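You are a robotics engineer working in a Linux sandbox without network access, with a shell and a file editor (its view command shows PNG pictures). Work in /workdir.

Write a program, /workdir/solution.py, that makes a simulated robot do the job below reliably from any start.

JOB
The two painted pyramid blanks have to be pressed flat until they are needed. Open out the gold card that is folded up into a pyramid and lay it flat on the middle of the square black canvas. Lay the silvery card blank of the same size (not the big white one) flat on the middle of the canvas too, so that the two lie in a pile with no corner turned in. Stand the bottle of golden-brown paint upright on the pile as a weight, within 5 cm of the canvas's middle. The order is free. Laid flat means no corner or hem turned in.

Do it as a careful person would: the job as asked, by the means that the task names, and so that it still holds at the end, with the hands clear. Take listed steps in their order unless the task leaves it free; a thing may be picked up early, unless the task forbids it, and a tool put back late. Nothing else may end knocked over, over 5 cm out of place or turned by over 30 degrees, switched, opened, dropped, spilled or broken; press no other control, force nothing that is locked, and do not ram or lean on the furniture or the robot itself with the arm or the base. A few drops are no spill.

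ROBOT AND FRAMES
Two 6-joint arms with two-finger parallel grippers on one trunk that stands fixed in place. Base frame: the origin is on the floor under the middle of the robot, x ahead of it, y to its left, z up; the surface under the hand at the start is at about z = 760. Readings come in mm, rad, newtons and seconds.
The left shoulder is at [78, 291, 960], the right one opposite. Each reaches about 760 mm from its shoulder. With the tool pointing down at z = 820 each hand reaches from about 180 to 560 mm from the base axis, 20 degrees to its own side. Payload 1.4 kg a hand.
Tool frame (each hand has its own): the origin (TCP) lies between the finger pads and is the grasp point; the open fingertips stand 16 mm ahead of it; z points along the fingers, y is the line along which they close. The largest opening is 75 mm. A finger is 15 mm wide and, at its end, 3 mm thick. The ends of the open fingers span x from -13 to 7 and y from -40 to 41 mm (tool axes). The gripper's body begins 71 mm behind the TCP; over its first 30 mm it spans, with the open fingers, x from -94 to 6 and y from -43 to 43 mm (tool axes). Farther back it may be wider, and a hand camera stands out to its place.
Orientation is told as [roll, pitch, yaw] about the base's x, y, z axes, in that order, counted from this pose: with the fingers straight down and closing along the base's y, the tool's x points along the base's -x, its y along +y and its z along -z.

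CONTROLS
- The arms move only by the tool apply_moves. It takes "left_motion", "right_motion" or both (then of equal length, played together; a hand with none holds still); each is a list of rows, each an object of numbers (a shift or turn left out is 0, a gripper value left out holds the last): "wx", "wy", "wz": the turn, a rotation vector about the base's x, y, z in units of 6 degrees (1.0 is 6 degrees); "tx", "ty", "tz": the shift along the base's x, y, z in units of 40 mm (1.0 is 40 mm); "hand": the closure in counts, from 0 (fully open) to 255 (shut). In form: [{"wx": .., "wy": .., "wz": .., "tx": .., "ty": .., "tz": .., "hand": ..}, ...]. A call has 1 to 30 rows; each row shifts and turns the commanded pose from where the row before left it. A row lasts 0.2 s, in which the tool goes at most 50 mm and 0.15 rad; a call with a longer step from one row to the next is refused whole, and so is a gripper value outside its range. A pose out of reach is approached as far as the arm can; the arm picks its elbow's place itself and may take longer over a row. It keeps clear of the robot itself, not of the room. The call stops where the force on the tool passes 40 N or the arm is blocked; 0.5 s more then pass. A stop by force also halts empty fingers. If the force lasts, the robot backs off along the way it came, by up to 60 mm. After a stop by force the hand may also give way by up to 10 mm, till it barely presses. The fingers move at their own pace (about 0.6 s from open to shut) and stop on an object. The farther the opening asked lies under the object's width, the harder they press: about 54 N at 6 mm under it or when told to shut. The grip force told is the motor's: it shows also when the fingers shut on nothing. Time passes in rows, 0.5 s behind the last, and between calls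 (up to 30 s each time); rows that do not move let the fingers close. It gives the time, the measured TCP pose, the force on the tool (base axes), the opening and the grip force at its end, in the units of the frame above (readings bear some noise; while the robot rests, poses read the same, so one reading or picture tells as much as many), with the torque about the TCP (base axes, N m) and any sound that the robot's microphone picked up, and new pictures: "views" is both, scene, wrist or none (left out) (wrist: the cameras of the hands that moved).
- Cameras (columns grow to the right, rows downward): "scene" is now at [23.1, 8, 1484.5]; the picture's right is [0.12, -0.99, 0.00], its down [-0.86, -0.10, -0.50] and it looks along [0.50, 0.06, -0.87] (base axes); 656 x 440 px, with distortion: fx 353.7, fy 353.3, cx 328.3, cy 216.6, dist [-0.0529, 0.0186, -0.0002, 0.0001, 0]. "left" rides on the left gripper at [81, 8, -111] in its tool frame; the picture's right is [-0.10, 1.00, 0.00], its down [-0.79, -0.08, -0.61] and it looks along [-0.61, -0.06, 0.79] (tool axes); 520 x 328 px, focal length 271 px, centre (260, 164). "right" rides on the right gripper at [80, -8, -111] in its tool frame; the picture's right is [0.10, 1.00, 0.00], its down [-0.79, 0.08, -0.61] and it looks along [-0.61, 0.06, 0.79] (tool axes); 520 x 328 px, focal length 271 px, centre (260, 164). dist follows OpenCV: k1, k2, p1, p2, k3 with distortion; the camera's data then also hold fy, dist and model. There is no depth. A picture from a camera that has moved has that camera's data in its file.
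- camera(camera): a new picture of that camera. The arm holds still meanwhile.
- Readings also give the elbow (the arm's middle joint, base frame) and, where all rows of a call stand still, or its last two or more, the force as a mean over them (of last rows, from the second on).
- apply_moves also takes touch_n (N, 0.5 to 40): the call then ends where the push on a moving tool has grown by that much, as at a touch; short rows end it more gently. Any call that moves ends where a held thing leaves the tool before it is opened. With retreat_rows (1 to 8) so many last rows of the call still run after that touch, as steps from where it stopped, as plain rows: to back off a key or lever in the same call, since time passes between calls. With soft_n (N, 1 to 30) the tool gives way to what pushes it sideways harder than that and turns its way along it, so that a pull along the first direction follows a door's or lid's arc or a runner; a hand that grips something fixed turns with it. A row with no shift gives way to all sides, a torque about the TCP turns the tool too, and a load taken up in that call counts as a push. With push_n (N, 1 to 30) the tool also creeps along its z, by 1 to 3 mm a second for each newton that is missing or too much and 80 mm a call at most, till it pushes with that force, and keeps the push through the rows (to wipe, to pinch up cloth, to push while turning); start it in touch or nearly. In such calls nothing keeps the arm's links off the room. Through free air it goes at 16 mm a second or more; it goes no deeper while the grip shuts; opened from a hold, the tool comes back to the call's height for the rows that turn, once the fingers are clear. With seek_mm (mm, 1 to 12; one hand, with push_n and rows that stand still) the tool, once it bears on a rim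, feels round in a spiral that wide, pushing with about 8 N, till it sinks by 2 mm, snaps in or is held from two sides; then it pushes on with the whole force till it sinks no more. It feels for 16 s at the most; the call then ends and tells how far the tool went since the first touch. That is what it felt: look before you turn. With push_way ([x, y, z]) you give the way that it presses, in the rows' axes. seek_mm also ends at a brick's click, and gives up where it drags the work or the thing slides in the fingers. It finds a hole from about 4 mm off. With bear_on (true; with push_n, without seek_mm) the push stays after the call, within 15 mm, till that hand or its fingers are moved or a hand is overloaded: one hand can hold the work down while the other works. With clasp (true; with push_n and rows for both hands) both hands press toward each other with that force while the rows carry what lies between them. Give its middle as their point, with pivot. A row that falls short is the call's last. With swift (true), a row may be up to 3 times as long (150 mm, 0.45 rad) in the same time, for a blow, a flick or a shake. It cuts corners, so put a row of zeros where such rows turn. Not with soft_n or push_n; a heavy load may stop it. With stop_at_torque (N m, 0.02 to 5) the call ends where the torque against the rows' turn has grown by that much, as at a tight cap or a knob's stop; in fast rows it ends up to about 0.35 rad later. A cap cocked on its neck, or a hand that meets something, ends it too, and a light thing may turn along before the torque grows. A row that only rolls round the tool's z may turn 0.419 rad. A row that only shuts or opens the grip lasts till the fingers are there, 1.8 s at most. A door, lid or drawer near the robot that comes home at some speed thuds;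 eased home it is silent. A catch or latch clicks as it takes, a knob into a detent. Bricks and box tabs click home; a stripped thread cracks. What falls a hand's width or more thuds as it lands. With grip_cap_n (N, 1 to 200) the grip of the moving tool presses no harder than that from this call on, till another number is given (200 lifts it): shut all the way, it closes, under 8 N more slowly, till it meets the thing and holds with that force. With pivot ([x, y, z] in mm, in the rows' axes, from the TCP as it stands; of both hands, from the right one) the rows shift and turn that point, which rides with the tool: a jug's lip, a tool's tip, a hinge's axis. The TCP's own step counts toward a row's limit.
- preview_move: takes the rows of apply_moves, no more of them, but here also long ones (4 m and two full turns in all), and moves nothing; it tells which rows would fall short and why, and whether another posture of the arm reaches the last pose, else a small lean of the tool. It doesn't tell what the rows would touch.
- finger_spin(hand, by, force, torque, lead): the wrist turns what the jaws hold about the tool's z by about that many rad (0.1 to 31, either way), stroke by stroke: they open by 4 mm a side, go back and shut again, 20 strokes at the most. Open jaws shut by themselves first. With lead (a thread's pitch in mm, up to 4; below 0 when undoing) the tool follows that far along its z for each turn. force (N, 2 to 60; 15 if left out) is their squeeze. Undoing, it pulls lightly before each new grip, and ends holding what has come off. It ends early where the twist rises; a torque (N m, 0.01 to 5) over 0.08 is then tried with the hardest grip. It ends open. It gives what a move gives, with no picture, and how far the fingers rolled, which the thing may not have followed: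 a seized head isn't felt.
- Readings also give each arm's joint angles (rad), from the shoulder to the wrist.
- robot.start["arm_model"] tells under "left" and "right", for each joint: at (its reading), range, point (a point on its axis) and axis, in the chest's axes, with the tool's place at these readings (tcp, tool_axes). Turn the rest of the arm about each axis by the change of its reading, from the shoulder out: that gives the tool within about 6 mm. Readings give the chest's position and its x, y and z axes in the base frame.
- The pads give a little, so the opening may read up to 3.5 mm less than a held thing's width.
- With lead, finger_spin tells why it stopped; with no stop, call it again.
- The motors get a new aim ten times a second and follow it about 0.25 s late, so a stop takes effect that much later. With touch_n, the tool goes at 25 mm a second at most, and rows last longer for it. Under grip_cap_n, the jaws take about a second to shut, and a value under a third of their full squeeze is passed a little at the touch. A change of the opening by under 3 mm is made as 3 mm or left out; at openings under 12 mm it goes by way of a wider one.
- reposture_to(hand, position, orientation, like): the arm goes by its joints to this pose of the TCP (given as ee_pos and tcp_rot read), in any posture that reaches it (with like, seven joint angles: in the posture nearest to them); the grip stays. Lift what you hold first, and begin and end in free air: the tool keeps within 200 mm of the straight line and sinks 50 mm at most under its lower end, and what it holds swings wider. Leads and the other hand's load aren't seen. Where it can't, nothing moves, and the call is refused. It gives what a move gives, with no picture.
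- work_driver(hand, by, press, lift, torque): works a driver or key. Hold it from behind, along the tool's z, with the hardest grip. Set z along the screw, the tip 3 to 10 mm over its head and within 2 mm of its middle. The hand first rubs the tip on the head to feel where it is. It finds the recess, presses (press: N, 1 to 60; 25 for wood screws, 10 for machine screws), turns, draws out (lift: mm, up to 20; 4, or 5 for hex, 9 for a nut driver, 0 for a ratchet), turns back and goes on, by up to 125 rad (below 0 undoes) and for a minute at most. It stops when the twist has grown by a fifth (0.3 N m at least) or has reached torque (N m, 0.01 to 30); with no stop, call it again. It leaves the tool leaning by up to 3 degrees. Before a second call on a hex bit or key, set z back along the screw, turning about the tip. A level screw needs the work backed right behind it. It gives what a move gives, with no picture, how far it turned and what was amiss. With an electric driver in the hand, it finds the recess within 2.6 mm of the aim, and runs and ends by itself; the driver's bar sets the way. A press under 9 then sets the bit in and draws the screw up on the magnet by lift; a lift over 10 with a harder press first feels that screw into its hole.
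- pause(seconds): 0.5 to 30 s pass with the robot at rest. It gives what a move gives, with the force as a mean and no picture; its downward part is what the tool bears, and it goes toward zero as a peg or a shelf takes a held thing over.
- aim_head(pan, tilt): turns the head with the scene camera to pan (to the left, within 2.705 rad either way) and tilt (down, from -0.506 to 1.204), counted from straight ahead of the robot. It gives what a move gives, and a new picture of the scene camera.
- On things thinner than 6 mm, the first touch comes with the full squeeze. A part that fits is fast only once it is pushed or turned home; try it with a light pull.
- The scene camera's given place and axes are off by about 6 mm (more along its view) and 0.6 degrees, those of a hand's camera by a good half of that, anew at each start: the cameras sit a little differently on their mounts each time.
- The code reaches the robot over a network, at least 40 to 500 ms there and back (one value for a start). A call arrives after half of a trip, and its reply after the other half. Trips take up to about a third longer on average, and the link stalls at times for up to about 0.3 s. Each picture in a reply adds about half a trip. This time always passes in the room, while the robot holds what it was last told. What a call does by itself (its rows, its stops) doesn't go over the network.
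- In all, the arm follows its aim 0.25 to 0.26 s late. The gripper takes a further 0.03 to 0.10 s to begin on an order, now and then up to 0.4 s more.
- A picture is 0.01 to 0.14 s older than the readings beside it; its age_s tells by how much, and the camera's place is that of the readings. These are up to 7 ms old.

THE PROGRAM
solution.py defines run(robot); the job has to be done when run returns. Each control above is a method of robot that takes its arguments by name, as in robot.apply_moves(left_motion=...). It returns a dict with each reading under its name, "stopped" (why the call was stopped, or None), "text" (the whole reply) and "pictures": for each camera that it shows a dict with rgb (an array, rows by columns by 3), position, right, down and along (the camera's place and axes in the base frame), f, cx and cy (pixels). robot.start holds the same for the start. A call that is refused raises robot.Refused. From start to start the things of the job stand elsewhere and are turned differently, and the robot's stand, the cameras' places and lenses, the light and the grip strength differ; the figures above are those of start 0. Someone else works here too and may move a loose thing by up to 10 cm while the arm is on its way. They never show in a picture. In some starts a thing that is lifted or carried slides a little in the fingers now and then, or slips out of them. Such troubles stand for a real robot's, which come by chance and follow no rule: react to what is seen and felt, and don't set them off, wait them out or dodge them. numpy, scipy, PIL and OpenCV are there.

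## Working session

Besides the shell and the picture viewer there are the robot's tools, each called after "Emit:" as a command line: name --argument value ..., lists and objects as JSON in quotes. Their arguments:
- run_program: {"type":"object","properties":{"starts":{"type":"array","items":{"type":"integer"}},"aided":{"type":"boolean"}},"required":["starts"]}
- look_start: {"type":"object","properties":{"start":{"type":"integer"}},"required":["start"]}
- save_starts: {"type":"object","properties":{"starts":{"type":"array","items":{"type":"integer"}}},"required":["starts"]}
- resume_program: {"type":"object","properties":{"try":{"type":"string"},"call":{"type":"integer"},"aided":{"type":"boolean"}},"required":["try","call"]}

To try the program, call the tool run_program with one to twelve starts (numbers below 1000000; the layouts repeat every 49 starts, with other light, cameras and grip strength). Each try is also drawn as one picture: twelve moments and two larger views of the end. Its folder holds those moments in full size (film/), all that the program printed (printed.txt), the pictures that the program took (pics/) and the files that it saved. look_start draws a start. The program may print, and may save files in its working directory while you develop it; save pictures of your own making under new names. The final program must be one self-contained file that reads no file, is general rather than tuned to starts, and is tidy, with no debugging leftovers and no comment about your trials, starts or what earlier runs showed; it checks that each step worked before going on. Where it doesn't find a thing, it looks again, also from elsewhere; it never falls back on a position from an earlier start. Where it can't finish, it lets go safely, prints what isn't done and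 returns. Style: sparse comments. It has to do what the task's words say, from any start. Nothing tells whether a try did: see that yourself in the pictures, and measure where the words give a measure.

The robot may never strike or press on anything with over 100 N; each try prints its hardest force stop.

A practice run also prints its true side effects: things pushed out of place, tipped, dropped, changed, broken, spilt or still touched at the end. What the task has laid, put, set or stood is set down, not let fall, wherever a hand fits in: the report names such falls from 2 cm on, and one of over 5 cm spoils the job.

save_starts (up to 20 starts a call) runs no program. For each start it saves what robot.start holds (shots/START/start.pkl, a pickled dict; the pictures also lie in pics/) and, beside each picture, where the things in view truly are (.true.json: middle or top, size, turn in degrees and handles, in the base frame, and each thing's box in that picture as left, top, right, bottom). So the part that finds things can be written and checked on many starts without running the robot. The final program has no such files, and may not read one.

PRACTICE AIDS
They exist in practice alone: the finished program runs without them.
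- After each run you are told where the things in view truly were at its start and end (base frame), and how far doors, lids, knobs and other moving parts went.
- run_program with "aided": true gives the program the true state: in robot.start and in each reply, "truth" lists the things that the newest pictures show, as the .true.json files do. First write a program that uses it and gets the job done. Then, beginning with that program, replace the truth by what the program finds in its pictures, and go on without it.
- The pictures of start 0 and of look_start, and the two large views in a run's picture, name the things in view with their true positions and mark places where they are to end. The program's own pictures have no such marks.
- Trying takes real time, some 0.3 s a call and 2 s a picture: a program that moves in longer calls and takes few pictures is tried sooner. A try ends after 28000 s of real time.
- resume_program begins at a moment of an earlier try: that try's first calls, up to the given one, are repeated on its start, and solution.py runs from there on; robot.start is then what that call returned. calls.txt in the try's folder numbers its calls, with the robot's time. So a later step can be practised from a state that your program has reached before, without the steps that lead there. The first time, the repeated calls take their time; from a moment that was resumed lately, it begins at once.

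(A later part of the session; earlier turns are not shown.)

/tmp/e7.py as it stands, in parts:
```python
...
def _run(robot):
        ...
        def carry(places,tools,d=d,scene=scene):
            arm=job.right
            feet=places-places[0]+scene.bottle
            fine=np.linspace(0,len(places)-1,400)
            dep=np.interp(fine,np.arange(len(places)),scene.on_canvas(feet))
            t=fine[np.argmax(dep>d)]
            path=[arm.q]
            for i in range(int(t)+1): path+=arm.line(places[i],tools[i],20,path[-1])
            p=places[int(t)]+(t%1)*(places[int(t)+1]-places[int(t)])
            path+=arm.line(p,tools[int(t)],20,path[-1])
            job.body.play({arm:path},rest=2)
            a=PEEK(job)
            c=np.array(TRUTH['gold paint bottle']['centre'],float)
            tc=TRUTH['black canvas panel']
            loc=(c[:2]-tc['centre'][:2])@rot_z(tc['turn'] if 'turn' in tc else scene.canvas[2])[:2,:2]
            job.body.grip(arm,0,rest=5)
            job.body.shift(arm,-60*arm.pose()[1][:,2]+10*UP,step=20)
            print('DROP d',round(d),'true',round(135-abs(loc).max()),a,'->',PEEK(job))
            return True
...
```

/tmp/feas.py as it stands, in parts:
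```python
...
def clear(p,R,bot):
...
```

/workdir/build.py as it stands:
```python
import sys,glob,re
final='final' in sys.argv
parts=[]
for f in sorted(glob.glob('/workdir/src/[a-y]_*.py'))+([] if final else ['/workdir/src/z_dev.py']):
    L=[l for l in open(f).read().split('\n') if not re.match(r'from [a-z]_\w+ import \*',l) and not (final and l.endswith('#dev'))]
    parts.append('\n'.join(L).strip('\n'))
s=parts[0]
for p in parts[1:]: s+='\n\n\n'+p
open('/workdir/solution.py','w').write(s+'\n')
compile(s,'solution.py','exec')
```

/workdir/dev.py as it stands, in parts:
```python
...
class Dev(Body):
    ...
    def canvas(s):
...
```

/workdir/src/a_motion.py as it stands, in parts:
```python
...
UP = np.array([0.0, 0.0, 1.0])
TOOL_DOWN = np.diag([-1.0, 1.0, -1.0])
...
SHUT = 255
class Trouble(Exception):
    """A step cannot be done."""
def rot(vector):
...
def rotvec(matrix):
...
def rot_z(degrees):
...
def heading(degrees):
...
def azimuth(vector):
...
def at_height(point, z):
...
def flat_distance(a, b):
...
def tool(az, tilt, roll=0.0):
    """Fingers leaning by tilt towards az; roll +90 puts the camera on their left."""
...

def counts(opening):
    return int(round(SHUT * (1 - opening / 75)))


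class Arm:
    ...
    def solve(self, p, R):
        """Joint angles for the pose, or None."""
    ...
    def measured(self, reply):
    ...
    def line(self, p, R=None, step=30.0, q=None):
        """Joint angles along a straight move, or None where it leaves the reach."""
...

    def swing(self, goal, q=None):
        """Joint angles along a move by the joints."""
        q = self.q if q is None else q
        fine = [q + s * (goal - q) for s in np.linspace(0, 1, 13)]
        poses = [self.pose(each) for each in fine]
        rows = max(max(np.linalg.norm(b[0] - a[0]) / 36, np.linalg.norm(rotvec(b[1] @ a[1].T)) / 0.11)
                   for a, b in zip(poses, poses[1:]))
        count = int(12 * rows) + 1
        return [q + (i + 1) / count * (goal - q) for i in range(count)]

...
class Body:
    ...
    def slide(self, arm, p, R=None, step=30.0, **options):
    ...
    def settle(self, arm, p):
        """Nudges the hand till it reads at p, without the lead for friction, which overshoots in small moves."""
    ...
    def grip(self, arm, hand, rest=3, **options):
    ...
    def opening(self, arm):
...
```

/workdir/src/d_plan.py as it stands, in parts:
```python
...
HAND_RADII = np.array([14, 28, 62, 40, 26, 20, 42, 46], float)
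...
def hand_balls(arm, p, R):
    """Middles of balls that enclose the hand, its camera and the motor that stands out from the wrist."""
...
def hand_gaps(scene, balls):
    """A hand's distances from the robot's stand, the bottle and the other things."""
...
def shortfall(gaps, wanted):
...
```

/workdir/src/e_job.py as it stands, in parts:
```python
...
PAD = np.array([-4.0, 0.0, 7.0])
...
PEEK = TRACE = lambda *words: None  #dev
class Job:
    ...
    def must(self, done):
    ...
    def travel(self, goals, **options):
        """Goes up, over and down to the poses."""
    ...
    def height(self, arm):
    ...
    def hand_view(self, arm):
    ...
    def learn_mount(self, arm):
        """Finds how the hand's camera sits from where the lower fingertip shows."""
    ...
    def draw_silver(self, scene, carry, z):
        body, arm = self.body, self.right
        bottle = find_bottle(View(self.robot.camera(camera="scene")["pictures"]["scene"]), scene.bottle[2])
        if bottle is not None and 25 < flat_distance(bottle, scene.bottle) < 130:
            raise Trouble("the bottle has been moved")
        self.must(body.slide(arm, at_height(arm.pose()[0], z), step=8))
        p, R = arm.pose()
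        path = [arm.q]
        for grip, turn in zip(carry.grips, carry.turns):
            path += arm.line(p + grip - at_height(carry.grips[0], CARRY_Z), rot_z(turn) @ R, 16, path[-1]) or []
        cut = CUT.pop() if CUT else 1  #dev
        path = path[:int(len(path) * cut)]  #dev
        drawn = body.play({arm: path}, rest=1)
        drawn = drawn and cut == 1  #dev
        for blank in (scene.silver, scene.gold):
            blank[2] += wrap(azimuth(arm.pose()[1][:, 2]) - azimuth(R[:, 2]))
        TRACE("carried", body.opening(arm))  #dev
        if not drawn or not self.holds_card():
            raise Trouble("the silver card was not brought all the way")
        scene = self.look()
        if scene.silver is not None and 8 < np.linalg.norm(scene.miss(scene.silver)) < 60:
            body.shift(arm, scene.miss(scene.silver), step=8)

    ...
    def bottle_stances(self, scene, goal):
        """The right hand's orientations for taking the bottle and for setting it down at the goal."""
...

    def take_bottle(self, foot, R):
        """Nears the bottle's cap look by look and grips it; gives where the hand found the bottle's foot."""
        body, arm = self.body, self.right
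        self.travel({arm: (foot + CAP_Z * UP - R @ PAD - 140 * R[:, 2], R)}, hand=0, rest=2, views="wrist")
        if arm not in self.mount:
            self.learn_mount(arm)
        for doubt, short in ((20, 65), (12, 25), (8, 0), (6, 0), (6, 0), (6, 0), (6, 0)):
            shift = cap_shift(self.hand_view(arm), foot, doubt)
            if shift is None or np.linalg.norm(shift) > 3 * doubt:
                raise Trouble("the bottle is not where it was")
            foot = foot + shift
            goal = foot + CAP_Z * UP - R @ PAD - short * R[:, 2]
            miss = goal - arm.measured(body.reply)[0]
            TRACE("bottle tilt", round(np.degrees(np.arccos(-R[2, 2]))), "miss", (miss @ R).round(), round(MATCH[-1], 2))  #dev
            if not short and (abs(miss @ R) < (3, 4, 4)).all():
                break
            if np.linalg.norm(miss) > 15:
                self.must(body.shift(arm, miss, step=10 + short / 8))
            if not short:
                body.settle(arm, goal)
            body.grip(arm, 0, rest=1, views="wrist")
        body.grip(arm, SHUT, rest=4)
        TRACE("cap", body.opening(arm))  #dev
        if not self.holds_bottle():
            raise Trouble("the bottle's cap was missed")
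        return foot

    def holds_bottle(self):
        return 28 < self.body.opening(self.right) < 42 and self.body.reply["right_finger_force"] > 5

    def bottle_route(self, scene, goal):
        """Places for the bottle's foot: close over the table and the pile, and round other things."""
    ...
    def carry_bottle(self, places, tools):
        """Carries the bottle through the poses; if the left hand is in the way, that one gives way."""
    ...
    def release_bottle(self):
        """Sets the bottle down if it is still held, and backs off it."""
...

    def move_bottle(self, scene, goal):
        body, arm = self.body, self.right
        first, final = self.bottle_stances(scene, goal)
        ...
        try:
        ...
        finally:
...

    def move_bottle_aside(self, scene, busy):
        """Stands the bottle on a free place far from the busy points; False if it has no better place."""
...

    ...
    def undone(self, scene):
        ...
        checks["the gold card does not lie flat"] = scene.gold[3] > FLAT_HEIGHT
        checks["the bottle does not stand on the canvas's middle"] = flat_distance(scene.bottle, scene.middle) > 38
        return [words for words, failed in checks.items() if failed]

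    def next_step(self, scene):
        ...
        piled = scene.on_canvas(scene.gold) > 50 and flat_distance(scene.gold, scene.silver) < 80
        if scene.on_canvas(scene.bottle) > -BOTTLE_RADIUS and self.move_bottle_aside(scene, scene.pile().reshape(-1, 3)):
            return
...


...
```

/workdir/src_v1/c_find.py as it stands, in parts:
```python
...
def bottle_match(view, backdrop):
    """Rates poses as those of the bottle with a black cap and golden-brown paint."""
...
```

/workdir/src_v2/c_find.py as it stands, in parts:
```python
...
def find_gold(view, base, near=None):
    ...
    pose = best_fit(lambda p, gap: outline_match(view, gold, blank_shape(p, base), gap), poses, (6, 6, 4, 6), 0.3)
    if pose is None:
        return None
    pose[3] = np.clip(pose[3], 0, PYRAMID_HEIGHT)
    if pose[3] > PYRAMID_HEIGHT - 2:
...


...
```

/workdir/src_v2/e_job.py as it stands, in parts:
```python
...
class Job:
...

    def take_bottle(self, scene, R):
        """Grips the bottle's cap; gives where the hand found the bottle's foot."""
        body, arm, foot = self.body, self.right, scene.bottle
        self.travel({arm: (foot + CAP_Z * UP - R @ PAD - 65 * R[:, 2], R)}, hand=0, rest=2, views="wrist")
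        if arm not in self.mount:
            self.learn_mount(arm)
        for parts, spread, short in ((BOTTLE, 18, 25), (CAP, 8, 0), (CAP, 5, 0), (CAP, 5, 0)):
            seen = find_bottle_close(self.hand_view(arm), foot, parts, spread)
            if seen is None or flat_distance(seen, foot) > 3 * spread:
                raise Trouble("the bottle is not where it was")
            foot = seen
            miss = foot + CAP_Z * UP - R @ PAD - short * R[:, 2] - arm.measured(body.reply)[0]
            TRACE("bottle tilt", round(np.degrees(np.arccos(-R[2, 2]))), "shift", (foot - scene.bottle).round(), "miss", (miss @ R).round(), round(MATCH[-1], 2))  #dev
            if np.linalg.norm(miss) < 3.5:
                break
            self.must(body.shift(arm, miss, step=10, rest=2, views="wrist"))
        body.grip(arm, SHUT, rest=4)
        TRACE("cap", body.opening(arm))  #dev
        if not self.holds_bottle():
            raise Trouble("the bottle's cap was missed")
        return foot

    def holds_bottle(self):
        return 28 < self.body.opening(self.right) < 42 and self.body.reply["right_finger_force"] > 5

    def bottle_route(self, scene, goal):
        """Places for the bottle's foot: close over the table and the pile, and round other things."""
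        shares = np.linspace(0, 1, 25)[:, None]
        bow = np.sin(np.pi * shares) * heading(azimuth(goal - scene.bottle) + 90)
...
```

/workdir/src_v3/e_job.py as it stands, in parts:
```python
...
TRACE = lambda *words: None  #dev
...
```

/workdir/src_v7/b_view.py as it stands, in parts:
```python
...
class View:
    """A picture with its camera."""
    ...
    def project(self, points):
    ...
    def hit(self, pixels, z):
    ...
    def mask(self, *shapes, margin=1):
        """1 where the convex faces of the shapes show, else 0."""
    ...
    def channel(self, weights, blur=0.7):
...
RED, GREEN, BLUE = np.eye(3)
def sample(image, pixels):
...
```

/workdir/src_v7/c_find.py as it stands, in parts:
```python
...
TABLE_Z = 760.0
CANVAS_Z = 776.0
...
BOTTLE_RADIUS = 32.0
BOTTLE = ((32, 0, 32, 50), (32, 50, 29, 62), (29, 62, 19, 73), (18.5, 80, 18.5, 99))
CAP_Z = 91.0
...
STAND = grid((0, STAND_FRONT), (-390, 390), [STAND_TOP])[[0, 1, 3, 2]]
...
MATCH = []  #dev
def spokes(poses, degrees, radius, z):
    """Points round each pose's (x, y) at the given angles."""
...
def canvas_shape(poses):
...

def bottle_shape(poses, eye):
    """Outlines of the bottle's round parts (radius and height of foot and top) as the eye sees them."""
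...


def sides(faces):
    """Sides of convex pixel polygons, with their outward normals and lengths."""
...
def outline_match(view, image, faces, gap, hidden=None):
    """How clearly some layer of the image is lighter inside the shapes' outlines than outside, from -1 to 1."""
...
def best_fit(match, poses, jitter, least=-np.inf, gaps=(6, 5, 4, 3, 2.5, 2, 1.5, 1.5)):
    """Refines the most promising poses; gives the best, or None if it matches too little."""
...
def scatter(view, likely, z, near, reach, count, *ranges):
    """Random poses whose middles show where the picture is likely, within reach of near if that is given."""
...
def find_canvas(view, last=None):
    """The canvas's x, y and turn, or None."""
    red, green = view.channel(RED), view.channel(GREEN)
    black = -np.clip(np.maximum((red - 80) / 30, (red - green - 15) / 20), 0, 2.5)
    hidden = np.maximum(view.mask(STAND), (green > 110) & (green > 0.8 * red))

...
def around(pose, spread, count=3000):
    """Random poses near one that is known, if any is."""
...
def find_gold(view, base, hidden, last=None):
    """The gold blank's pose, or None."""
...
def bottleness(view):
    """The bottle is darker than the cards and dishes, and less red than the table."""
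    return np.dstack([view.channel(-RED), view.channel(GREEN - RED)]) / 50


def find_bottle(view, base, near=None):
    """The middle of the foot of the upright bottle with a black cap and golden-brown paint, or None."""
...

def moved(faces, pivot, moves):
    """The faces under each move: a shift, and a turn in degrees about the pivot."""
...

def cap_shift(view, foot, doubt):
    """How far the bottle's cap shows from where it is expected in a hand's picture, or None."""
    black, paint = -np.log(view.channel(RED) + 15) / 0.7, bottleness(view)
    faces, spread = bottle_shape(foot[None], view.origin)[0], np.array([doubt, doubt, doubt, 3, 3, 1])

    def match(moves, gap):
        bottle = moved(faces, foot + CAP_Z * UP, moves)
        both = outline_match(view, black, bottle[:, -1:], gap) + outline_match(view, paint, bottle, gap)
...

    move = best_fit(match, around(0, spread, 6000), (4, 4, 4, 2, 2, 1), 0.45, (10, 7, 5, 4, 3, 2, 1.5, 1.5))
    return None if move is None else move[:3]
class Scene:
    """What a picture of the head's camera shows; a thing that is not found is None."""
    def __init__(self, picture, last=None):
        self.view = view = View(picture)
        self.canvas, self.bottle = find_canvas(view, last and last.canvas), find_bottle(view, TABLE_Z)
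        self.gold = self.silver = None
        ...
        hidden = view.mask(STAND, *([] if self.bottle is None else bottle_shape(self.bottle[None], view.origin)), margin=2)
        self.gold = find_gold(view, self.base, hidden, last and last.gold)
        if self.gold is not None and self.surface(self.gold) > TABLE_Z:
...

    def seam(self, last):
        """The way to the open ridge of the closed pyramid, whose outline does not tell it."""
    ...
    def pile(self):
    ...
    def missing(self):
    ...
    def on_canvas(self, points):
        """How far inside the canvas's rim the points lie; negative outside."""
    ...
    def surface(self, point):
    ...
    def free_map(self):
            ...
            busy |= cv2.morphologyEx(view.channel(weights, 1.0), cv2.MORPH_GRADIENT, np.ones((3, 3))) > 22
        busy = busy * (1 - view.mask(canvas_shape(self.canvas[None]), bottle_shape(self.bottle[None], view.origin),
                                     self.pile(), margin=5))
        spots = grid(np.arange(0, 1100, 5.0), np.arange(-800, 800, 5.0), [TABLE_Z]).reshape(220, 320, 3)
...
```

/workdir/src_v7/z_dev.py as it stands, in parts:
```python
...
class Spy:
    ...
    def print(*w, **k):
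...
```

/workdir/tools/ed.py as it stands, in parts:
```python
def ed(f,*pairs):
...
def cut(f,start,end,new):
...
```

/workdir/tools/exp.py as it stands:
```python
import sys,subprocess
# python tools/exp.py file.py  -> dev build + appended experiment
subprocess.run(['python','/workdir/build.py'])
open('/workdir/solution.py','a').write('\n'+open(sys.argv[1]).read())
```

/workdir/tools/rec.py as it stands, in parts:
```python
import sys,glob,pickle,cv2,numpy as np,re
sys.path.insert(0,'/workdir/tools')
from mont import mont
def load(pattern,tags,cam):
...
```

```bash
cd /workdir && sed -i "s/tc\['turn'\] if 'turn' in tc else scene.canvas\[2\]/tc['yaw']/" /tmp/e7.py && python tools/exp.py /tmp/e7.py
```

```text
(no output)
```

Emit:
resume_program --try "041_start133" --call 90 --aided true

```text
start 133: the program ran to its end; ended at 226 s after 21 calls; force stops 0; side effects: gold paint tipped; gold paint was dropped, not set down; picture: runs/042_start133/film.png
truly, at the start (base frame, mm): folded gold pyramid middle [726.0, 192.0, 792.0], its own corners [[603.0, 200.0, 767.0], [603.0, 191.0, 767.0], [789.0, 82.0, 762.0], [795.0, 298.0, 762.0]], 73% lying open; middle of the canvas top [376.0, 106.0, 775.0], turned 15.0 degrees; top silver blank middle [672.0, 189.0, 764.0], its own corners [[774.0, 51.0, 764.0], [828.0, 260.0, 761.0], [615.0, 313.0, 767.0], [558.0, 109.0, 766.0]], 100% lying open; gold paint bottle middle [523.0, -167.0, 807.0], turned -68.0 degrees; black canvas panel middle [376.0, 106.0, 768.0], turned 15.0 degrees; gold paint cap middle [523.0, -167.0, 849.0], turned -68.0 degrees; dial middle [290.0, -420.0, 808.0], turned to 0.0 degrees (shut 0.0, open 355.0); kitchen timer middle [290.0, -420.0, 777.0], turned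 100.0 degrees
truly, at the end (base frame, mm): folded gold pyramid middle [374.0, 121.0, 787.0], its own corners [[211.0, 138.0, 778.0], [315.0, -32.0, 777.0], [503.0, 74.0, 780.0], [390.0, 258.0, 781.0]], 100% lying open; middle of the canvas top [376.0, 106.0, 775.0], turned 15.0 degrees; top silver blank middle [366.0, 109.0, 777.0], its own corners [[530.0, 58.0, 777.0], [450.0, 259.0, 777.0], [247.0, 176.0, 777.0], [321.0, -23.0, 778.0]], 100% lying open; gold paint bottle middle [441.0, -93.0, 792.0], turned 14.0 degrees; small spray bottle trigger middle [320.0, -599.0, 940.0], turned to -0.0 degrees (shut 0.0, open 20.0); small spray bottle middle [310.0, -570.0, 872.0], turned 110.0 degrees; dial middle [290.0, -420.0, 808.0], turned to 0.0 degrees (shut 0.0, open 355.0); kitchen timer middle [290.0, -420.0, 777.0], turned 100.0 degrees; brush rinsing jar middle [450.0, -450.0, 807.0], turned 90.0 degrees; sponge middle [550.0, -560.0, 775.0]; big white pyramid blank middle [564.0, 486.0, 761.0], its own corners [[426.0, 644.0, 762.0], [361.0, 384.0, 761.0], [656.0, 336.0, 764.0], [698.0, 595.0, 765.0]], 100% lying open
truly, parts that move: dial turns from 0 (shut) to 355 (open) degrees: 0 at the start, 0 to 0 on the way, 0 at the end; small spray bottle trigger turns from 0 (shut) to 20 (open) degrees: -0 at the start, -0 to -0 on the way, -0 at the end
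DROP d -6 true 0 z 35.0 tilt 3 at [  54. -125.] -> z -11.0 tilt 90 at [  65. -199.]
```

```bash
cd /workdir; python tools/rec.py 042 'survey|_run' scene 2 1.2; tail -3 runs/042_start133/calls.txt | cut -c1-150; tail -4 runs/042_start133/log.txt | cut -c1-250; grep -h "held thing" runs/0[23]*/log.txt | cut -c1-60
```

```text
109 220.0 s apply_moves
110 224.8 s apply_moves
111 225.2 s camera
DROP d -6 true 0 z 35.0 tilt 3 at [  54. -125.] -> z -11.0 tilt 90 at [  65. -199.]
bottle over 75.0 sag 7 -3 true z -11.0 tilt 90 at [  65. -199.]
[21] LOOK can [365. 118.  15.] sil [15, 10, 22, 0] gold [-13, 5, 211, 30] bot None [0.86 0.48 0.81 0.82 0.68]
    TRUE can [376 106] sil [12 11] c10 az 22 top 21 open 1.0 gold [-18   5] c15 az -148 top 48 open 1.0 w [564 486] bot [  65 -199] z -11.0 tilt 90
  STOP call 99 stopped in row 8 (right hand): the held thing
  STOP call 167 stopped in row 9 (right hand): the held thin
  STOP call 237 stopped in row 9 (right hand): the held thin
  STOP call 80 stopped in row 6 (right hand): the held thing
  STOP call 135 stopped in row 6 (right hand): the held thin
  STOP call 48 stopped in row 27 (right hand): the held thin
  STOP call 118 stopped in row 7 (right hand): the held thin
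```

View /workdir/view/a.png

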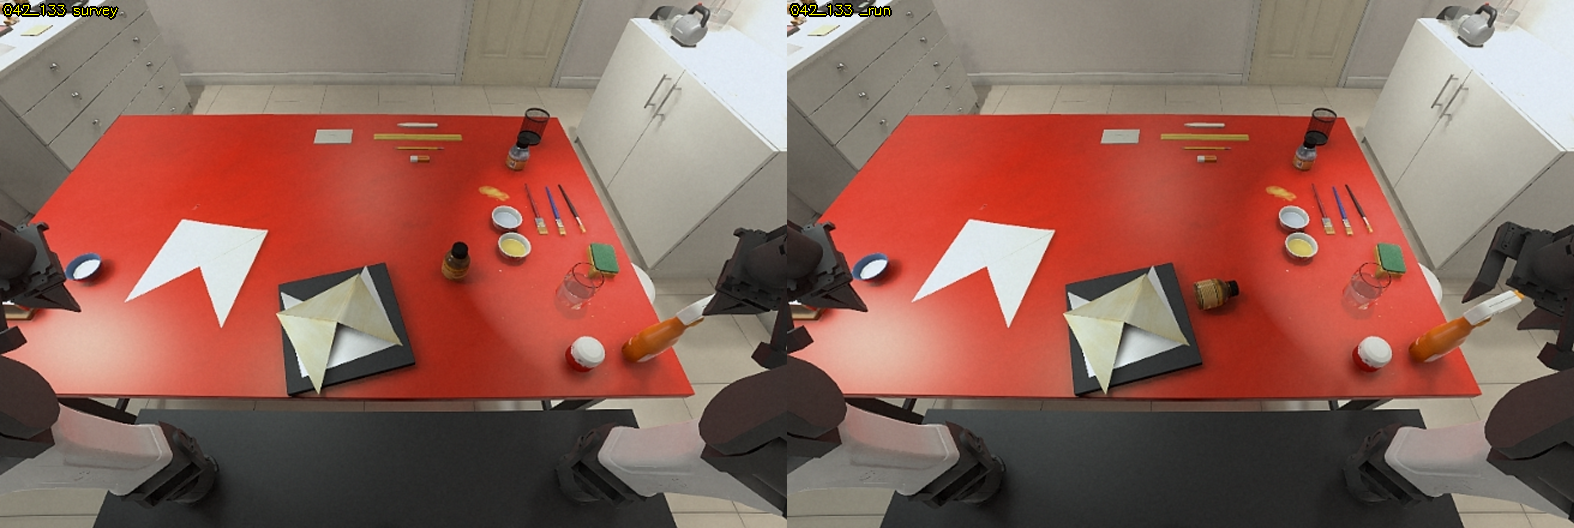

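```bash
cd /workdir && python - <<'E'
import sys; sys.path.insert(0,'tools')
from ed import *
cut('c_find.py','def bottle_shape(poses, eye):','def sides(faces):','''def bottle_shape(feet, axes, eye):
    """Outlines of the bottle's round parts (radius and height of foot and top) as the eye sees them."""
    way, origin = ((feet - eye)[:, None] @ axes)[:, 0], np.zeros((len(feet), 2))
    away, distance = np.degrees(np.arctan2(way[:, 1:2], way[:, :1])), np.hypot(way[:, :1], way[:, 1:2])
    faces, shares = [], np.linspace(-1, 1, 8)
    for wide, low, narrow, high in BOTTLE:
        slope = (-(way[:, 2:] + low) * (wide - narrow) / (high - low) - wide) / distance
        edge = np.degrees(np.arccos(np.clip(slope, -0.7, 0.7)))
        far, near = away + edge * shares, away + 180 - (180 - edge) * shares
        top = spokes(origin, np.where(way[:, 2:] + high < 0, far, near), narrow, high)
        foot = spokes(origin, np.where(way[:, 2:] + low < 0, near, far), wide, low)
        faces.append(np.concatenate([top, foot[:, ::-1]], 1))
    return np.stack(faces, 1) @ axes.swapaxes(1, 2)[:, None] + feet[:, None, None]


def bottle_frames(poses, base):
    """The middle of a resting bottle's foot, and its axes; a pose is x, y and its lean about x and y."""
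    turns = np.radians(np.c_[poses[:, 2:], np.zeros(len(poses))])
    return np.c_[poses[:, :2], base + BOTTLE_RADIUS * np.sin(np.linalg.norm(turns, axis=1))], rot(turns)


''')
cut('c_find.py','def find_bottle(view, base, near=None):','def moved(faces','''def find_bottle(view, base, near=None, fallen=False):
    """The pose of the bottle with a black cap and golden-brown paint, or None."""
    image, colours = bottleness(view), cv2.GaussianBlur(view.rgb, (0, 0), 1.2)

    def match(poses, gap):
        feet, axes = bottle_frames(poses, base)
        cap, paint = (sample(colours, view.project(feet + z * axes[..., 2])) for z in (92, 48))
        flaws = np.clip(cap[:, 0] / 60 - 1, 0, 1) + np.clip(4 * paint[:, 2] / (paint[:, 1] + 5) - 2.8, 0, 1)
        return outline_match(view, image, bottle_shape(feet, axes, view.origin), gap) - flaws / 2

    gaps, dark = (4, 3, 2.5, 2, 1.5, 1.5), view.channel(RED) < 80
    if not fallen:
        return best_fit(match, scatter(view, dark, base + 92, near, 40, 15000, (0, 0), (0, 0)), (4, 4, 0, 0), 0.6, gaps)
    caps = scatter(view, dark & (sample_canvas == 0), base + 55, near, 300, 40000, (0, 360), (0, 1))
    return None


''')
E
python - <<'E'
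import sys; sys.path.insert(0,'/workdir/tools')
from ed import *
cut('c_find.py','    gaps, dark = (4, 3','def moved(faces','''    gaps, brown = (4, 3, 2.5, 2, 1.5, 1.5), (view.channel(RED) < 150) & (view.channel(GREEN - BLUE) > 12)
    if not fallen:
        poses = scatter(view, view.channel(RED) < 80, base + 92, near, 40, 15000, (0, 0), (0, 0))
        return best_fit(match, poses, (4, 4, 0, 0), 0.6, gaps)
    likely = cv2.dilate(np.uint8(brown), np.ones((21, 21)))
    x, y, way, lean = scatter(view, likely, base + 20, near, 300, 40000, (0, 2 * np.pi), (0, 150)).T
    lean = np.where(lean > 40, 90, lean)
    return best_fit(match, np.c_[x, y, lean * np.cos(way), lean * np.sin(way)], (6, 6, 6, 6), 0.5, (5, 5, 4) + gaps)


''')
ed('c_find.py','''def cap_shift(view, foot, doubt):''','''def cap_shift(view, cap, axes, doubt):''',
'''    faces, spread = bottle_shape(foot[None], view.origin)[0], np.array([doubt, doubt, doubt, 3, 3, 1])
''','''    faces = bottle_shape(cap[None] - CAP_Z * axes[:, 2], axes[None], view.origin)[0]
    spread = np.array([doubt, doubt, doubt, 3, 3, 3])
''',
'moved(faces, foot + CAP_Z * UP, moves)','moved(faces, cap, moves)',
'(4, 4, 4, 2, 2, 1), 0.45','(4, 4, 4, 2, 2, 2), 0.45')
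cut('c_find.py','        self.canvas, self.bottle = find_canvas','        self.gold = find_gold(view, self.base, hidden, last and','''        self.canvas = find_canvas(view, last and last.canvas)
        self.gold = self.silver = self.bottle = None
        if self.canvas is None:
            return
        self.middle, self.base = at_height(self.canvas, CANVAS_Z), TABLE_Z + 3
        self.place_bottle(last)
        hidden = view.mask(STAND, *self.bottle_faces, margin=2)
''')
ed('c_find.py','''    def seam(self, last):''','''    def place_bottle(self, last):
        """Finds the bottle's foot and axes; one that has slipped from the hand may lean or lie."""
        base, pose = TABLE_Z, find_bottle(self.view, TABLE_Z)
        if pose is None and last is not None:
            pose = find_bottle(self.view, base, (last.bottle + last.middle) / 2, fallen=True)
        self.fallen = pose is not None and np.hypot(*pose[2:]) > 12
        if pose is not None and not self.fallen and self.surface(pose) > TABLE_Z:
            base, pose = CANVAS_Z + 2, find_bottle(self.view, CANVAS_Z + 2, pose)
        self.bottle_faces = []
        if pose is not None:
            feet, axes = bottle_frames(pose[None] * [1, 1, self.fallen, self.fallen], base)
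            self.bottle, self.bottle_axes = feet[0], axes[0]
            self.bottle_faces = bottle_shape(feet, axes, self.view.origin)

    def cap(self):
        return self.bottle + CAP_Z * self.bottle_axes[:, 2]

    def seam(self, last):''',
'''view.mask(canvas_shape(self.canvas[None]), bottle_shape(self.bottle[None], view.origin),
                                     self.pile(), margin=5))''','''view.mask(canvas_shape(self.canvas[None]), self.bottle_faces, self.pile(), margin=5))''')

cut('e_job.py','    def take_bottle(self, foot, R):','    def holds_bottle(self):','''    def take_bottle(self, scene, R):
        """Nears the bottle's cap look by look and grips it; gives where the hand found the cap."""
        body, arm, cap = self.body, self.right, scene.cap()
        self.travel({arm: (cap - R @ PAD - 140 * R[:, 2], R)}, hand=0, rest=2, views="wrist")
        if arm not in self.mount:
            self.learn_mount(arm)
        for doubt, short in ((20, 65), (12, 25), (8, 0), (6, 0), (6, 0), (6, 0), (6, 0)):
            shift = cap_shift(self.hand_view(arm), cap, scene.bottle_axes, doubt)
            if shift is None or np.linalg.norm(shift) > 3 * doubt:
                raise Trouble("the bottle is not where it was")
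            cap = cap + shift
            goal = cap - R @ PAD - short * R[:, 2]
            miss = goal - arm.measured(body.reply)[0]
            TRACE("bottle tilt", round(np.degrees(np.arccos(-R[2, 2]))), "miss", (miss @ R).round(), round(MATCH[-1], 2))  #dev
            if not short and (abs(miss @ R) < (3, 4, 4)).all():
                break
            if np.linalg.norm(miss) > 15:
                self.must(body.shift(arm, miss, step=10 + short / 8))
            if not short:
                body.settle(arm, goal)
            body.grip(arm, 0, rest=1, views="wrist")
        body.grip(arm, SHUT, rest=4)
        TRACE("cap", body.opening(arm))  #dev
        if not self.holds_bottle():
            raise Trouble("the bottle's cap was missed")
        return cap

''')
cut('e_job.py','    def move_bottle(self, scene, goal):','    def move_bottle_aside','''    def lead_bottle(self, scene, caps, tools):
        """Takes the bottle, leads its cap through the places with the hand in the orientations, and sets it down."""
        body, arm, shares = self.body, self.right, np.linspace(0, 1, len(caps))[:, None]
        try:
            shift = at_height(self.take_bottle(scene, tools[0]) - scene.cap(), 0)
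            places = arm.measured(body.reply)[0] + caps - scene.cap() - (tools - tools[0]) @ PAD - shares * shift / 2
            lifted = body.slide(arm, places[0], step=8, rest=1) and self.holds_bottle()
            sag = np.clip(arm.pose()[0][2] - self.height(arm), 0, 14)
            carried = lifted and self.carry_bottle(places + sag * UP, tools)
            TRACE("bottle over", body.opening(arm), "sag", round(sag), round(arm.pose()[0][2] - self.height(arm)), "true", PEEK(self))  #dev
            if not carried:
                raise Trouble("the bottle was not brought all the way")
        finally:
            self.release_bottle()

    def move_bottle(self, scene, goal):
        first, final = self.bottle_stances(scene, goal)
        feet = self.bottle_route(scene, goal)
        self.lead_bottle(scene, feet + CAP_Z * UP, between(first, final, len(feet)))

    def stand_bottle_up(self, scene):
        """Swings the fallen bottle upright under its cap, clear of the canvas."""
        arm, cap, axes = self.right, scene.cap(), scene.bottle_axes
        goal = cap + max(scene.on_canvas(cap) + 60, 0) * heading(azimuth(cap - scene.middle))
        upright = between(axes, np.eye(3), 9)
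        caps = np.linspace(cap, goal, 9)
        caps[:, 2] = TABLE_Z + 14 + CAP_Z * upright[:, 2, 2] + BOTTLE_RADIUS * np.linalg.norm(upright[:, :2, 2], axis=1)
        plans = []
        for tilt, roll, spin in product(range(-75, 76, 15), (0, 180), range(-90, 91, 30)):
            tools = rot_z(np.linspace(0, spin, 9)) @ upright @ tool(azimuth(axes[:, 2]), tilt, roll)
            balls = hand_balls(arm, np.r_[caps[:1] - 60 * tools[:1, :, 2], caps], np.r_[tools[:1], tools])
            stand, _, clutter = (gaps.min() for gaps in hand_gaps(scene, balls))
            ground = (balls[..., 2] - HAND_RADII)[:, 2:].min() - CANVAS_Z
            crowding = shortfall(np.array([stand, ground, clutter]), 25) @ (3, 3, 1)
            plans.append((crowding + abs(spin) / 6 + abs(abs(tilt) - 45) / 5, tools))
        for cost, tools in sorted(plans, key=lambda plan: plan[0]):
            path = arm.through(np.r_[[cap - 140 * tools[0, :, 2], cap], caps], np.r_[tools[:1], tools[:1], tools])
            if path and min(map(arm.leeway, path)) > 0.12:
                TRACE("stand up", round(cost), tools[[0, -1], :, 2].round(2).tolist(), tools[[0, -1], 2, 0].round(2))  #dev
                return self.lead_bottle(scene, caps, tools)
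        raise Trouble("the fallen bottle is out of reach")

''')
ed('e_job.py','''        bottle = find_bottle(View(self.robot.camera(camera="scene")["pictures"]["scene"]), scene.bottle[2])
''','''        bottle = find_bottle(View(self.robot.camera(camera="scene")["pictures"]["scene"]), TABLE_Z)
''',
'''        if scene.on_canvas(scene.bottle) > -BOTTLE_RADIUS and''','''        if scene.fallen:
            return self.stand_bottle_up(scene)
        if scene.on_canvas(scene.bottle) > -BOTTLE_RADIUS and''',
'''flat_distance(scene.bottle, scene.middle) > 38
''','''flat_distance(scene.bottle, scene.middle) > 38
        checks["the bottle is not upright"] = scene.fallen
''')
ed('a_motion.py','''def counts(opening):''','''def between(first, final, count):
    """Orientations evenly spread from one to another."""
    return rot(np.linspace(0, 1, count)[:, None] * rotvec(final @ first.T)) @ first


def counts(opening):''',
'''    def swing(self, goal, q=None):''','''    def through(self, places, tools):
        """Joint angles from the first of the poses through the others, or None."""
        path = [self.solve(places[0], tools[0])]
        for p, R in zip(places[1:], tools[1:]):
            more = path[-1] is not None and self.line(p, R, q=path[-1])
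            if not more:
                return None
            path += more
        return path

    def swing(self, goal, q=None):''')
E
cat > /tmp/t42.py <<'E'
import sys,pickle,time
sys.path[:0]=['/workdir/src','/workdir/tools']
import e_job
from e_job import *
from rec import load
np.set_printoptions(suppress=True,precision=2,linewidth=200)
e_job.TRACE=print
class Rb: pass
rb=Rb(); rb.start=pickle.load(open('/workdir/shots/35/start.pkl','rb'))
D=load(sys.argv[1],'survey|_run','scene')
last=None
for d in D:
    t=time.time();MATCH.clear();s=Scene(d[2],last);b=d[3]['gold paint bottle']
    print(s.bottle,s.fallen,s.bottle is not None and (s.bottle_axes[:,2],s.bottle+47*s.bottle_axes[:,2]),b['centre'],b['tilt'],np.round(MATCH,2),round(time.time()-t,1))
    if not s.missing(): last=s
job=Job(rb)
job.lead_bottle=lambda *a:None
t=time.time();job.stand_bottle_up(s);print(time.time()-t)
E
python /tmp/t42.py 042
```

```text
[ 517.99 -154.52  760.  ] False (array([0., 0., 1.]), array([ 517.99, -154.52,  807.  ])) [523.0, -167.0, 807.0] 0 [0.87 0.8  0.81 0.81 0.6 ] 1.7
[434.35 -98.55 769.19] True (array([-0.28, -0.05,  0.96]), array([ 421.05, -100.82,  814.21])) [441.0, -93.0, 792.0] 90 [0.86 0.48 0.56 0.81 0.82 0.68] 3.5
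stand up 3 [[0.72, 0.12, -0.69], [0.49, 0.08, -0.87]] [-0.73 -0.5 ]
0.0833282470703125
```

```bash
cd /workdir && cat > /tmp/t42b.py <<'E'
import sys,pickle,time
sys.path[:0]=['/workdir/src','/workdir/tools']
import c_find
from e_job import *
from rec import load
np.set_printoptions(suppress=True,precision=2,linewidth=200)
d=load('042','_run','scene')[-1];v=View(d[2])
M=[]
bf=c_find.best_fit
def spy(match,poses,*a,**k):
    M.append((match,poses));return bf(match,poses,*a,**k)
c_find.best_fit=spy
p=find_bottle(v,760.,np.array([440,-20,0.]),True);print(p)
match,poses=M[0]
a=heading(-76);g=np.r_[np.array([430,-81])-47*a[:2],90*heading(-76+90)[:2]]
q=bf(match,around(g,(10,10,10,10)),(3,3,3,3),0,(3,2,1.5,1.5,1.5));print(q,MATCH)
im=cv2.resize(d[2]['rgb'],None,fx=8,fy=8,interpolation=cv2.INTER_CUBIC)
raw=im.copy()
for pose,c in ((p,(0,0,255)),(q,(0,255,0))):
    f,ax=bottle_frames(pose[None],760.)
    print([sample(cv2.GaussianBlur(v.rgb,(0,0),1.2),v.project(f+z*ax[...,2])) for z in (92,48,60,25)])
    for face in v.project(bottle_shape(f,ax,v.origin))[0]: cv2.polylines(im,[np.int32((face+.5)*8)],True,c,1)
c=np.int32(v.project(np.array([430,-81,790.]))*8)
cv2.imwrite('view/a.png',np.hstack([x[c[1]-220:c[1]+220,c[0]-280:c[0]+280,::-1] for x in (raw,im)]))
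E
python /tmp/t42b.py
```

```text
[ 434.89 -101.65   -0.53  -16.24]
[426.59 -36.    88.38  22.22] [np.float32(0.56645614), np.float32(0.5959394)]
[array([[46.37, 30.07, 18.21]], dtype=float32), array([[47.68, 29.28, 17.96]], dtype=float32), array([[44.94, 27.87, 17.15]], dtype=float32), array([[55.87, 33.44, 18.47]], dtype=float32)]
[array([[16.24, 11.97, 10.03]], dtype=float32), array([[97.01, 75.03, 40.23]], dtype=float32), array([[92.56, 64.7 , 29.09]], dtype=float32), array([[116.5 ,  90.8 ,  52.75]], dtype=float32)]
```

View /workdir/view/a.png

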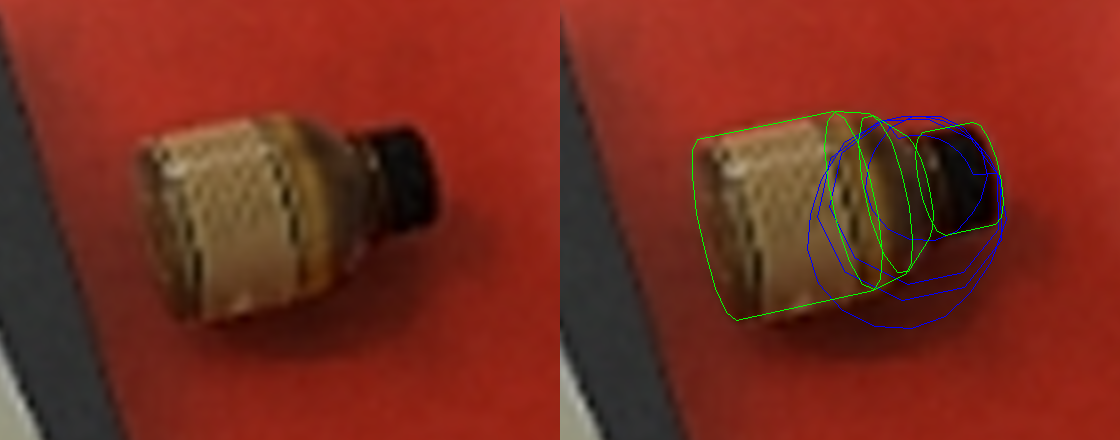

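```bash
cd /workdir && python - <<'E'
import sys; sys.path.insert(0,'tools')
from ed import *
ed('c_find.py','''    return np.dstack([view.channel(-RED), view.channel(GREEN - RED)]) / 50
''','''    red, green = view.channel(RED), view.channel(GREEN)
    return np.dstack([-red / 50, np.minimum((green + 8) / (red + 8), 0.75) / 0.3])
''')
E
python /tmp/t42b.py; python /tmp/t42.py 042; cat tools/tfind.py | head -40
```

```text
[425.68 -38.57  89.99  27.63]
[425.99 -38.95  91.15  28.84] [np.float32(0.70167994), np.float32(0.70163435)]
[array([[16.26, 12.04, 10.17]], dtype=float32), array([[95.74, 72.93, 37.46]], dtype=float32), array([[86.77, 59.78, 27.13]], dtype=float32), array([[115.86,  90.04,  52.38]], dtype=float32)]
[array([[16.37, 12.11, 10.06]], dtype=float32), array([[95.7 , 72.92, 37.46]], dtype=float32), array([[87.28, 60.24, 27.34]], dtype=float32), array([[115.84,  90.01,  52.36]], dtype=float32)]
[ 519.5  -154.74  760.  ] False (array([0., 0., 1.]), array([ 519.5 , -154.74,  807.  ])) [523.0, -167.0, 807.0] 0 [0.87 0.81 0.81 0.81 0.6 ] 1.8
[425.91 -38.65 791.88] True (array([ 0.3 , -0.95, -0.09]), array([439.83, -83.36, 787.82])) [441.0, -93.0, 792.0] 90 [0.86 0.47 0.7  0.81 0.82 0.68] 3.5
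stand up 32 [[-0.17, 0.55, -0.82], [0.64, -0.59, -0.5]] [-0.57  0.87]
0.061400651931762695
import sys,time;sys.path[:0]=['/workdir/tools','/workdir/src']
from rec import load
from mont import mont
from c_find import *
def tsilver(T):
    C=np.array(T['top silver blank']['own_corners'],float);return np.r_[C.mean(0)[:2],azimuth(C[0]+C[1]-C[2]-C[3]),0]
def tgold(T):
    t=T['folded gold pyramid'];C=np.array(t['own_corners'],float)
    r=least_squares(lambda a:np.linalg.norm(C-a,axis=1)-152.7,np.r_[C.mean(0)[:2],t['top_z']+1]).x
    return np.r_[r[:2],azimuth(C[0]+C[1]-C[2]-C[3]),t['top_z']-C[:,2].mean()]
def tcanvas(T):
    t=T['black canvas panel'];return np.r_[t['centre'][:2],t['yaw']]
def tbottle(T):
    t=T['gold paint bottle'];return np.r_[t['centre'][:2],t['foot_top_z'][0]]
def draw(im,view,faces,col,S):
    for f in faces: cv2.polylines(im,[np.int32(((view.project(f)+.5)*S-.5)*16)],True,col,1,cv2.LINE_AA,4)
def d(a,b,per=360):
    if a is None: return None
    e=a-b;e[2]=wrap(e[2],per);return str(e.round().astype(int).tolist()).replace(' ','')
if __name__=='__main__':
  ims=[]
  for run,tag,p,T,rep in load(sys.argv[1],sys.argv[2],'scene'):
    v=View(p);t=time.time();MATCH.clear()
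    c=find_canvas(v);g=find_gold(v,763);s=find_silver(v,763,g,g);b=find_bottle(v,760)
    print(run,'c',d(c,tcanvas(T),90),'g',d(g,tgold(T)),'s',d(s,tsilver(T)),'b',d(b,tbottle(T)),np.round(MATCH,2),f'{time.time()-t:.1f}s')
    im=cv2.resize(p['rgb'][:,:,::-1],None,fx=2,fy=2,interpolation=cv2.INTER_CUBIC)
    draw(im,v,canvas_shape(c[None])[0],(0,255,0),2);draw(im,v,blank_shape(g[None],763)[0],(255,0,0),2);draw(im,v,blank_shape(s[None],763)[0],(0,160,0),2)
    if b is not None: draw(im,v,bottle_shape(b[None],v.origin)[0],(255,255,0),2)
    ims.append(im[240:720,400:900])
  mont(ims,'/workdir/view/a.png',4,0.8,['']*len(ims))
```

```bash
cd /workdir && cat > /tmp/tb.py <<'E'
import sys,pickle,time,json,glob
sys.path[:0]=['/workdir/src','/workdir/tools']
import c_find
from c_find import *
from rec import load
np.set_printoptions(suppress=True,precision=2,linewidth=200)
new=c_find.bottleness
old=lambda view: np.dstack([view.channel(-RED), view.channel(GREEN - RED)]) / 50
D=[d for pat in ('041','038','034') for d in load(pat,'survey','scene')][int(sys.argv[1])::4]
for name,f in (('old',old),('new',new)):
    c_find.bottleness=f;S=[];F=[];E=[]
    for run,tag,p,T,rep in D:
        v=View(p);b=T['gold paint bottle'];z=b['foot_top_z'][0]
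        q=find_bottle(v,TABLE_Z);s=MATCH[-1]
        if q is None: print(name,run,'none',s,b['centre']);continue
        if z>770: q=find_bottle(v,CANVAS_Z+2,q)
        if q is None: print(name,run,'none2',MATCH[-1]);continue
        e=q[:2]-b['centre'][:2]
        if np.linalg.norm(e)>25: print(name,run,e,s)
        S.append(s);E.append(e)
        A=c_find.TABLE_AREA;c_find.TABLE_AREA=A[np.linalg.norm(A-q[:2],axis=1)>90]
        r=find_bottle(v,TABLE_Z);c_find.TABLE_AREA=A
        if r is None or flat_distance(r,q)>30: F.append(MATCH[-1])
    print(name,len(S),'true',np.percentile(S,(0,5,25,50)),'false',np.percentile(F,(50,90,100)),np.mean(E,0),np.std(E,0))
E
(python /tmp/tb.py 0 > /tmp/o0 & python /tmp/tb.py 2 > /tmp/o2; wait; cat /tmp/o0 /tmp/o2)
```

```text
old 038_start122 [-22.56  11.07] 0.82357603
old 034_start120 none 0.4610631 [255.0, -467.0, 1013.0]
old 60 true [0.7  0.79 0.82 0.84] false [0.44 0.49 0.52] [ 1.89 -0.74] [8.6  6.25]
new 034_start120 none 0.38424098 [255.0, -467.0, 1013.0]
new 60 true [0.71 0.77 0.81 0.84] false [0.39 0.44 0.48] [ 2.58 -0.97] [8.69 5.85]
old 038_start122 [-22.54  11.01] 0.82376695
old 034_start120 none 0.49117875 [196.0, -465.0, 1011.0]
old 59 true [0.69 0.77 0.82 0.84] false [0.44 0.49 0.55] [ 1.56 -1.25] [9.34 6.04]
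new 034_start120 none 0.4384516 [196.0, -465.0, 1011.0]
new 59 true [0.72 0.77 0.81 0.83] false [0.39 0.45 0.48] [ 2.31 -1.47] [9.6  5.69]
```

```bash
cd /workdir && cat > /tmp/tc.py <<'E'
import sys,pickle,time,json,glob
sys.path[:0]=['/workdir/src','/workdir/tools']
import c_find
from c_find import *
from rec import load
np.set_printoptions(suppress=True,precision=1,linewidth=200)
new=c_find.bottleness
old=lambda view: np.dstack([view.channel(-RED), view.channel(GREEN - RED)]) / 50
D=load(sys.argv[1],'take_bottle','right')
def meas(rep): return np.array(rep['right_ee_pos']),Rotation.from_euler('xyz',rep['right_tcp_rot']).as_matrix()@TOOL_DOWN
groups=[];prev=None
for d in D:
    p,R=meas(d[4])
    if prev is None or d[0]!=prev[0] or d[4]['t']-prev[4]['t']>12: groups.append([])
    groups[-1].append(d);prev=d
out=[]
for g in groups:
    p,R=meas(g[-1][4]);cap=p+R@[-4,0,7]
    for i,d in enumerate(g):
        v=View(d[2]);r=[]
        for f in (old,new):
            c_find.bottleness=f
            s=cap_shift(v,cap,np.eye(3),(20,12,8,6,6,6)[min(i,5)]);r+=[*(np.full(3,99) if s is None else s@R),MATCH[-1]*100]
        out.append([i,*r])
out=np.array(out)
for i in range(4):
    o=out[out[:,0]==i]
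    print(i,len(o),'old',o[:,1:5].mean(0),o[:,1:4].std(0),o[:,4].min().round(),'new',o[:,5:9].mean(0),o[:,5:8].std(0),o[:,8].min().round())
E
(python /tmp/tc.py 041 > /tmp/o0 & python /tmp/tc.py 038 > /tmp/o2; wait; cat /tmp/o0 /tmp/o2)
```

```text
0 18 old [ 1.5 -0.9  1.6 79.5] [5.1 4.1 3.5] 75.0 new [ 1.1 -0.8  2.7 79.4] [5.2 4.1 3.3] 75.0
1 18 old [ 1.7  0.1  1.3 75.8] [5.1 3.  4.5] 68.0 new [ 1.1  0.1  2.6 75.6] [5.2 3.  3.7] 70.0
2 18 old [ 2.   0.1  0.3 77. ] [4.8 2.6 2.5] 70.0 new [ 2.   0.   0.2 77. ] [4.8 2.6 2.7] 71.0
3 18 old [ 1.4 -0.7  0.7 73.5] [5.1 3.  1.7] 53.0 new [ 1.5 -0.8  0.6 73.8] [4.9 2.9 1.8] 52.0
0 14 old [-2.7 -1.2  3.9 78.9] [5.  4.4 3.1] 75.0 new [-2.9 -1.2  4.5 78.7] [5.  4.4 3.2] 75.0
1 14 old [-1.6 -1.7 -0.  76.7] [1.8 2.5 1.9] 72.0 new [-2.3 -1.7  1.2 76.1] [1.8 2.5 2.7] 71.0
2 14 old [-1.5 -1.6 -0.9 77.8] [1.2 1.3 1.3] 72.0 new [-1.5 -1.6 -0.9 77.6] [1.2 1.3 1.3] 72.0
3 14 old [-1.9 -1.4 -0.4 76.8] [1.3 1.6 1.3] 73.0 new [-1.9 -1.4 -0.4 77. ] [1.3 1.6 1.3] 73.0
```

```bash
cd /workdir && python - <<'E'
import sys; sys.path.insert(0,'tools')
from ed import *
cut('c_find.py','def find_bottle(view, base, near=None, fallen=False):','def moved(faces','''def bottle_match(view, base):
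    """A measure of how well poses fit the bottle with a black cap and golden-brown paint."""
    image, colours = bottleness(view), cv2.GaussianBlur(view.rgb, (0, 0), 1.2)

    def match(poses, gap):
        feet, axes = bottle_frames(poses, base)
        cap, paint = (sample(colours, view.project(feet + z * axes[..., 2])) for z in (92, 48))
        flaws = np.clip(cap[:, 0] / 60 - 1, 0, 1) + np.clip(4 * paint[:, 2] / (paint[:, 1] + 5) - 2.8, 0, 1)
        return outline_match(view, image, bottle_shape(feet, axes, view.origin), gap) - flaws / 2

    return match


def find_bottle(view, base, near=None):
    """The upright bottle's pose, or None."""
    poses = scatter(view, view.channel(RED) < 80, base + 92, near, 40, 15000, (0, 0), (0, 0))
    return best_fit(bottle_match(view, base), poses, (4, 4, 0, 0), 0.6, (4, 3, 2.5, 2, 1.5, 1.5))


def find_fallen_bottle(view):
    """The pose of the bottle where it leans or lies on the table, or None."""
    black = cv2.erode(np.uint8(view.channel(RED) < 60), np.ones((3, 3)))
    brown = cv2.dilate(np.uint8((view.channel(RED) < 150) & (view.channel(GREEN - BLUE) > 12)), np.ones((41, 41)))
    x, y, way, lean = scatter(view, black & brown, TABLE_Z + 60, None, 0, 60000, (0, 2 * np.pi), (0, 80)).T
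    lean = np.where(lean > 35, 90, lean)
    poses = np.c_[x, y, lean * np.cos(way), lean * np.sin(way)]
    feet, axes = bottle_frames(poses, TABLE_Z)
    caps = feet + CAP_Z * axes[..., 2]
    poses[:, :2] += (view.hit(view.project(np.c_[x, y, np.full(len(x), TABLE_Z + 60)]), caps[:, 2:]) - caps)[:, :2]
    pose = best_fit(bottle_match(view, TABLE_Z), poses, (5, 5, 5, 5), 0.55, (4, 4, 3, 3, 2.5, 2, 1.5, 1.5))
    return pose if pose is None or np.hypot(*pose[2:]) < 60 else np.r_[pose[:2], 90 * pose[2:] / np.hypot(*pose[2:])]


''')
ed('c_find.py','''        if pose is None and last is not None:
            pose = find_bottle(self.view, base, (last.bottle + last.middle) / 2, fallen=True)
''','''        if pose is None:
            pose = find_fallen_bottle(self.view)
''','self.place_bottle(last)','self.place_bottle()','def place_bottle(self, last):','def place_bottle(self):')
E
python /tmp/t42.py 042; python build.py
```

```text
[ 519.5  -154.74  760.  ] False (array([0., 0., 1.]), array([ 519.5 , -154.74,  807.  ])) [523.0, -167.0, 807.0] 0 [0.87 0.81 0.81 0.81 0.6 ] 1.8
[425.65 -38.73 792.  ] True (array([ 0.3 , -0.95,  0.  ]), array([439.95, -83.5 , 792.  ])) [441.0, -93.0, 792.0] 90 [0.86 0.47 0.7  0.81 0.82 0.68] 4.4
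stand up 29 [[-0.15, 0.48, -0.87], [0.64, -0.58, -0.5]] [-0.5   0.87]
0.06730961799621582
```

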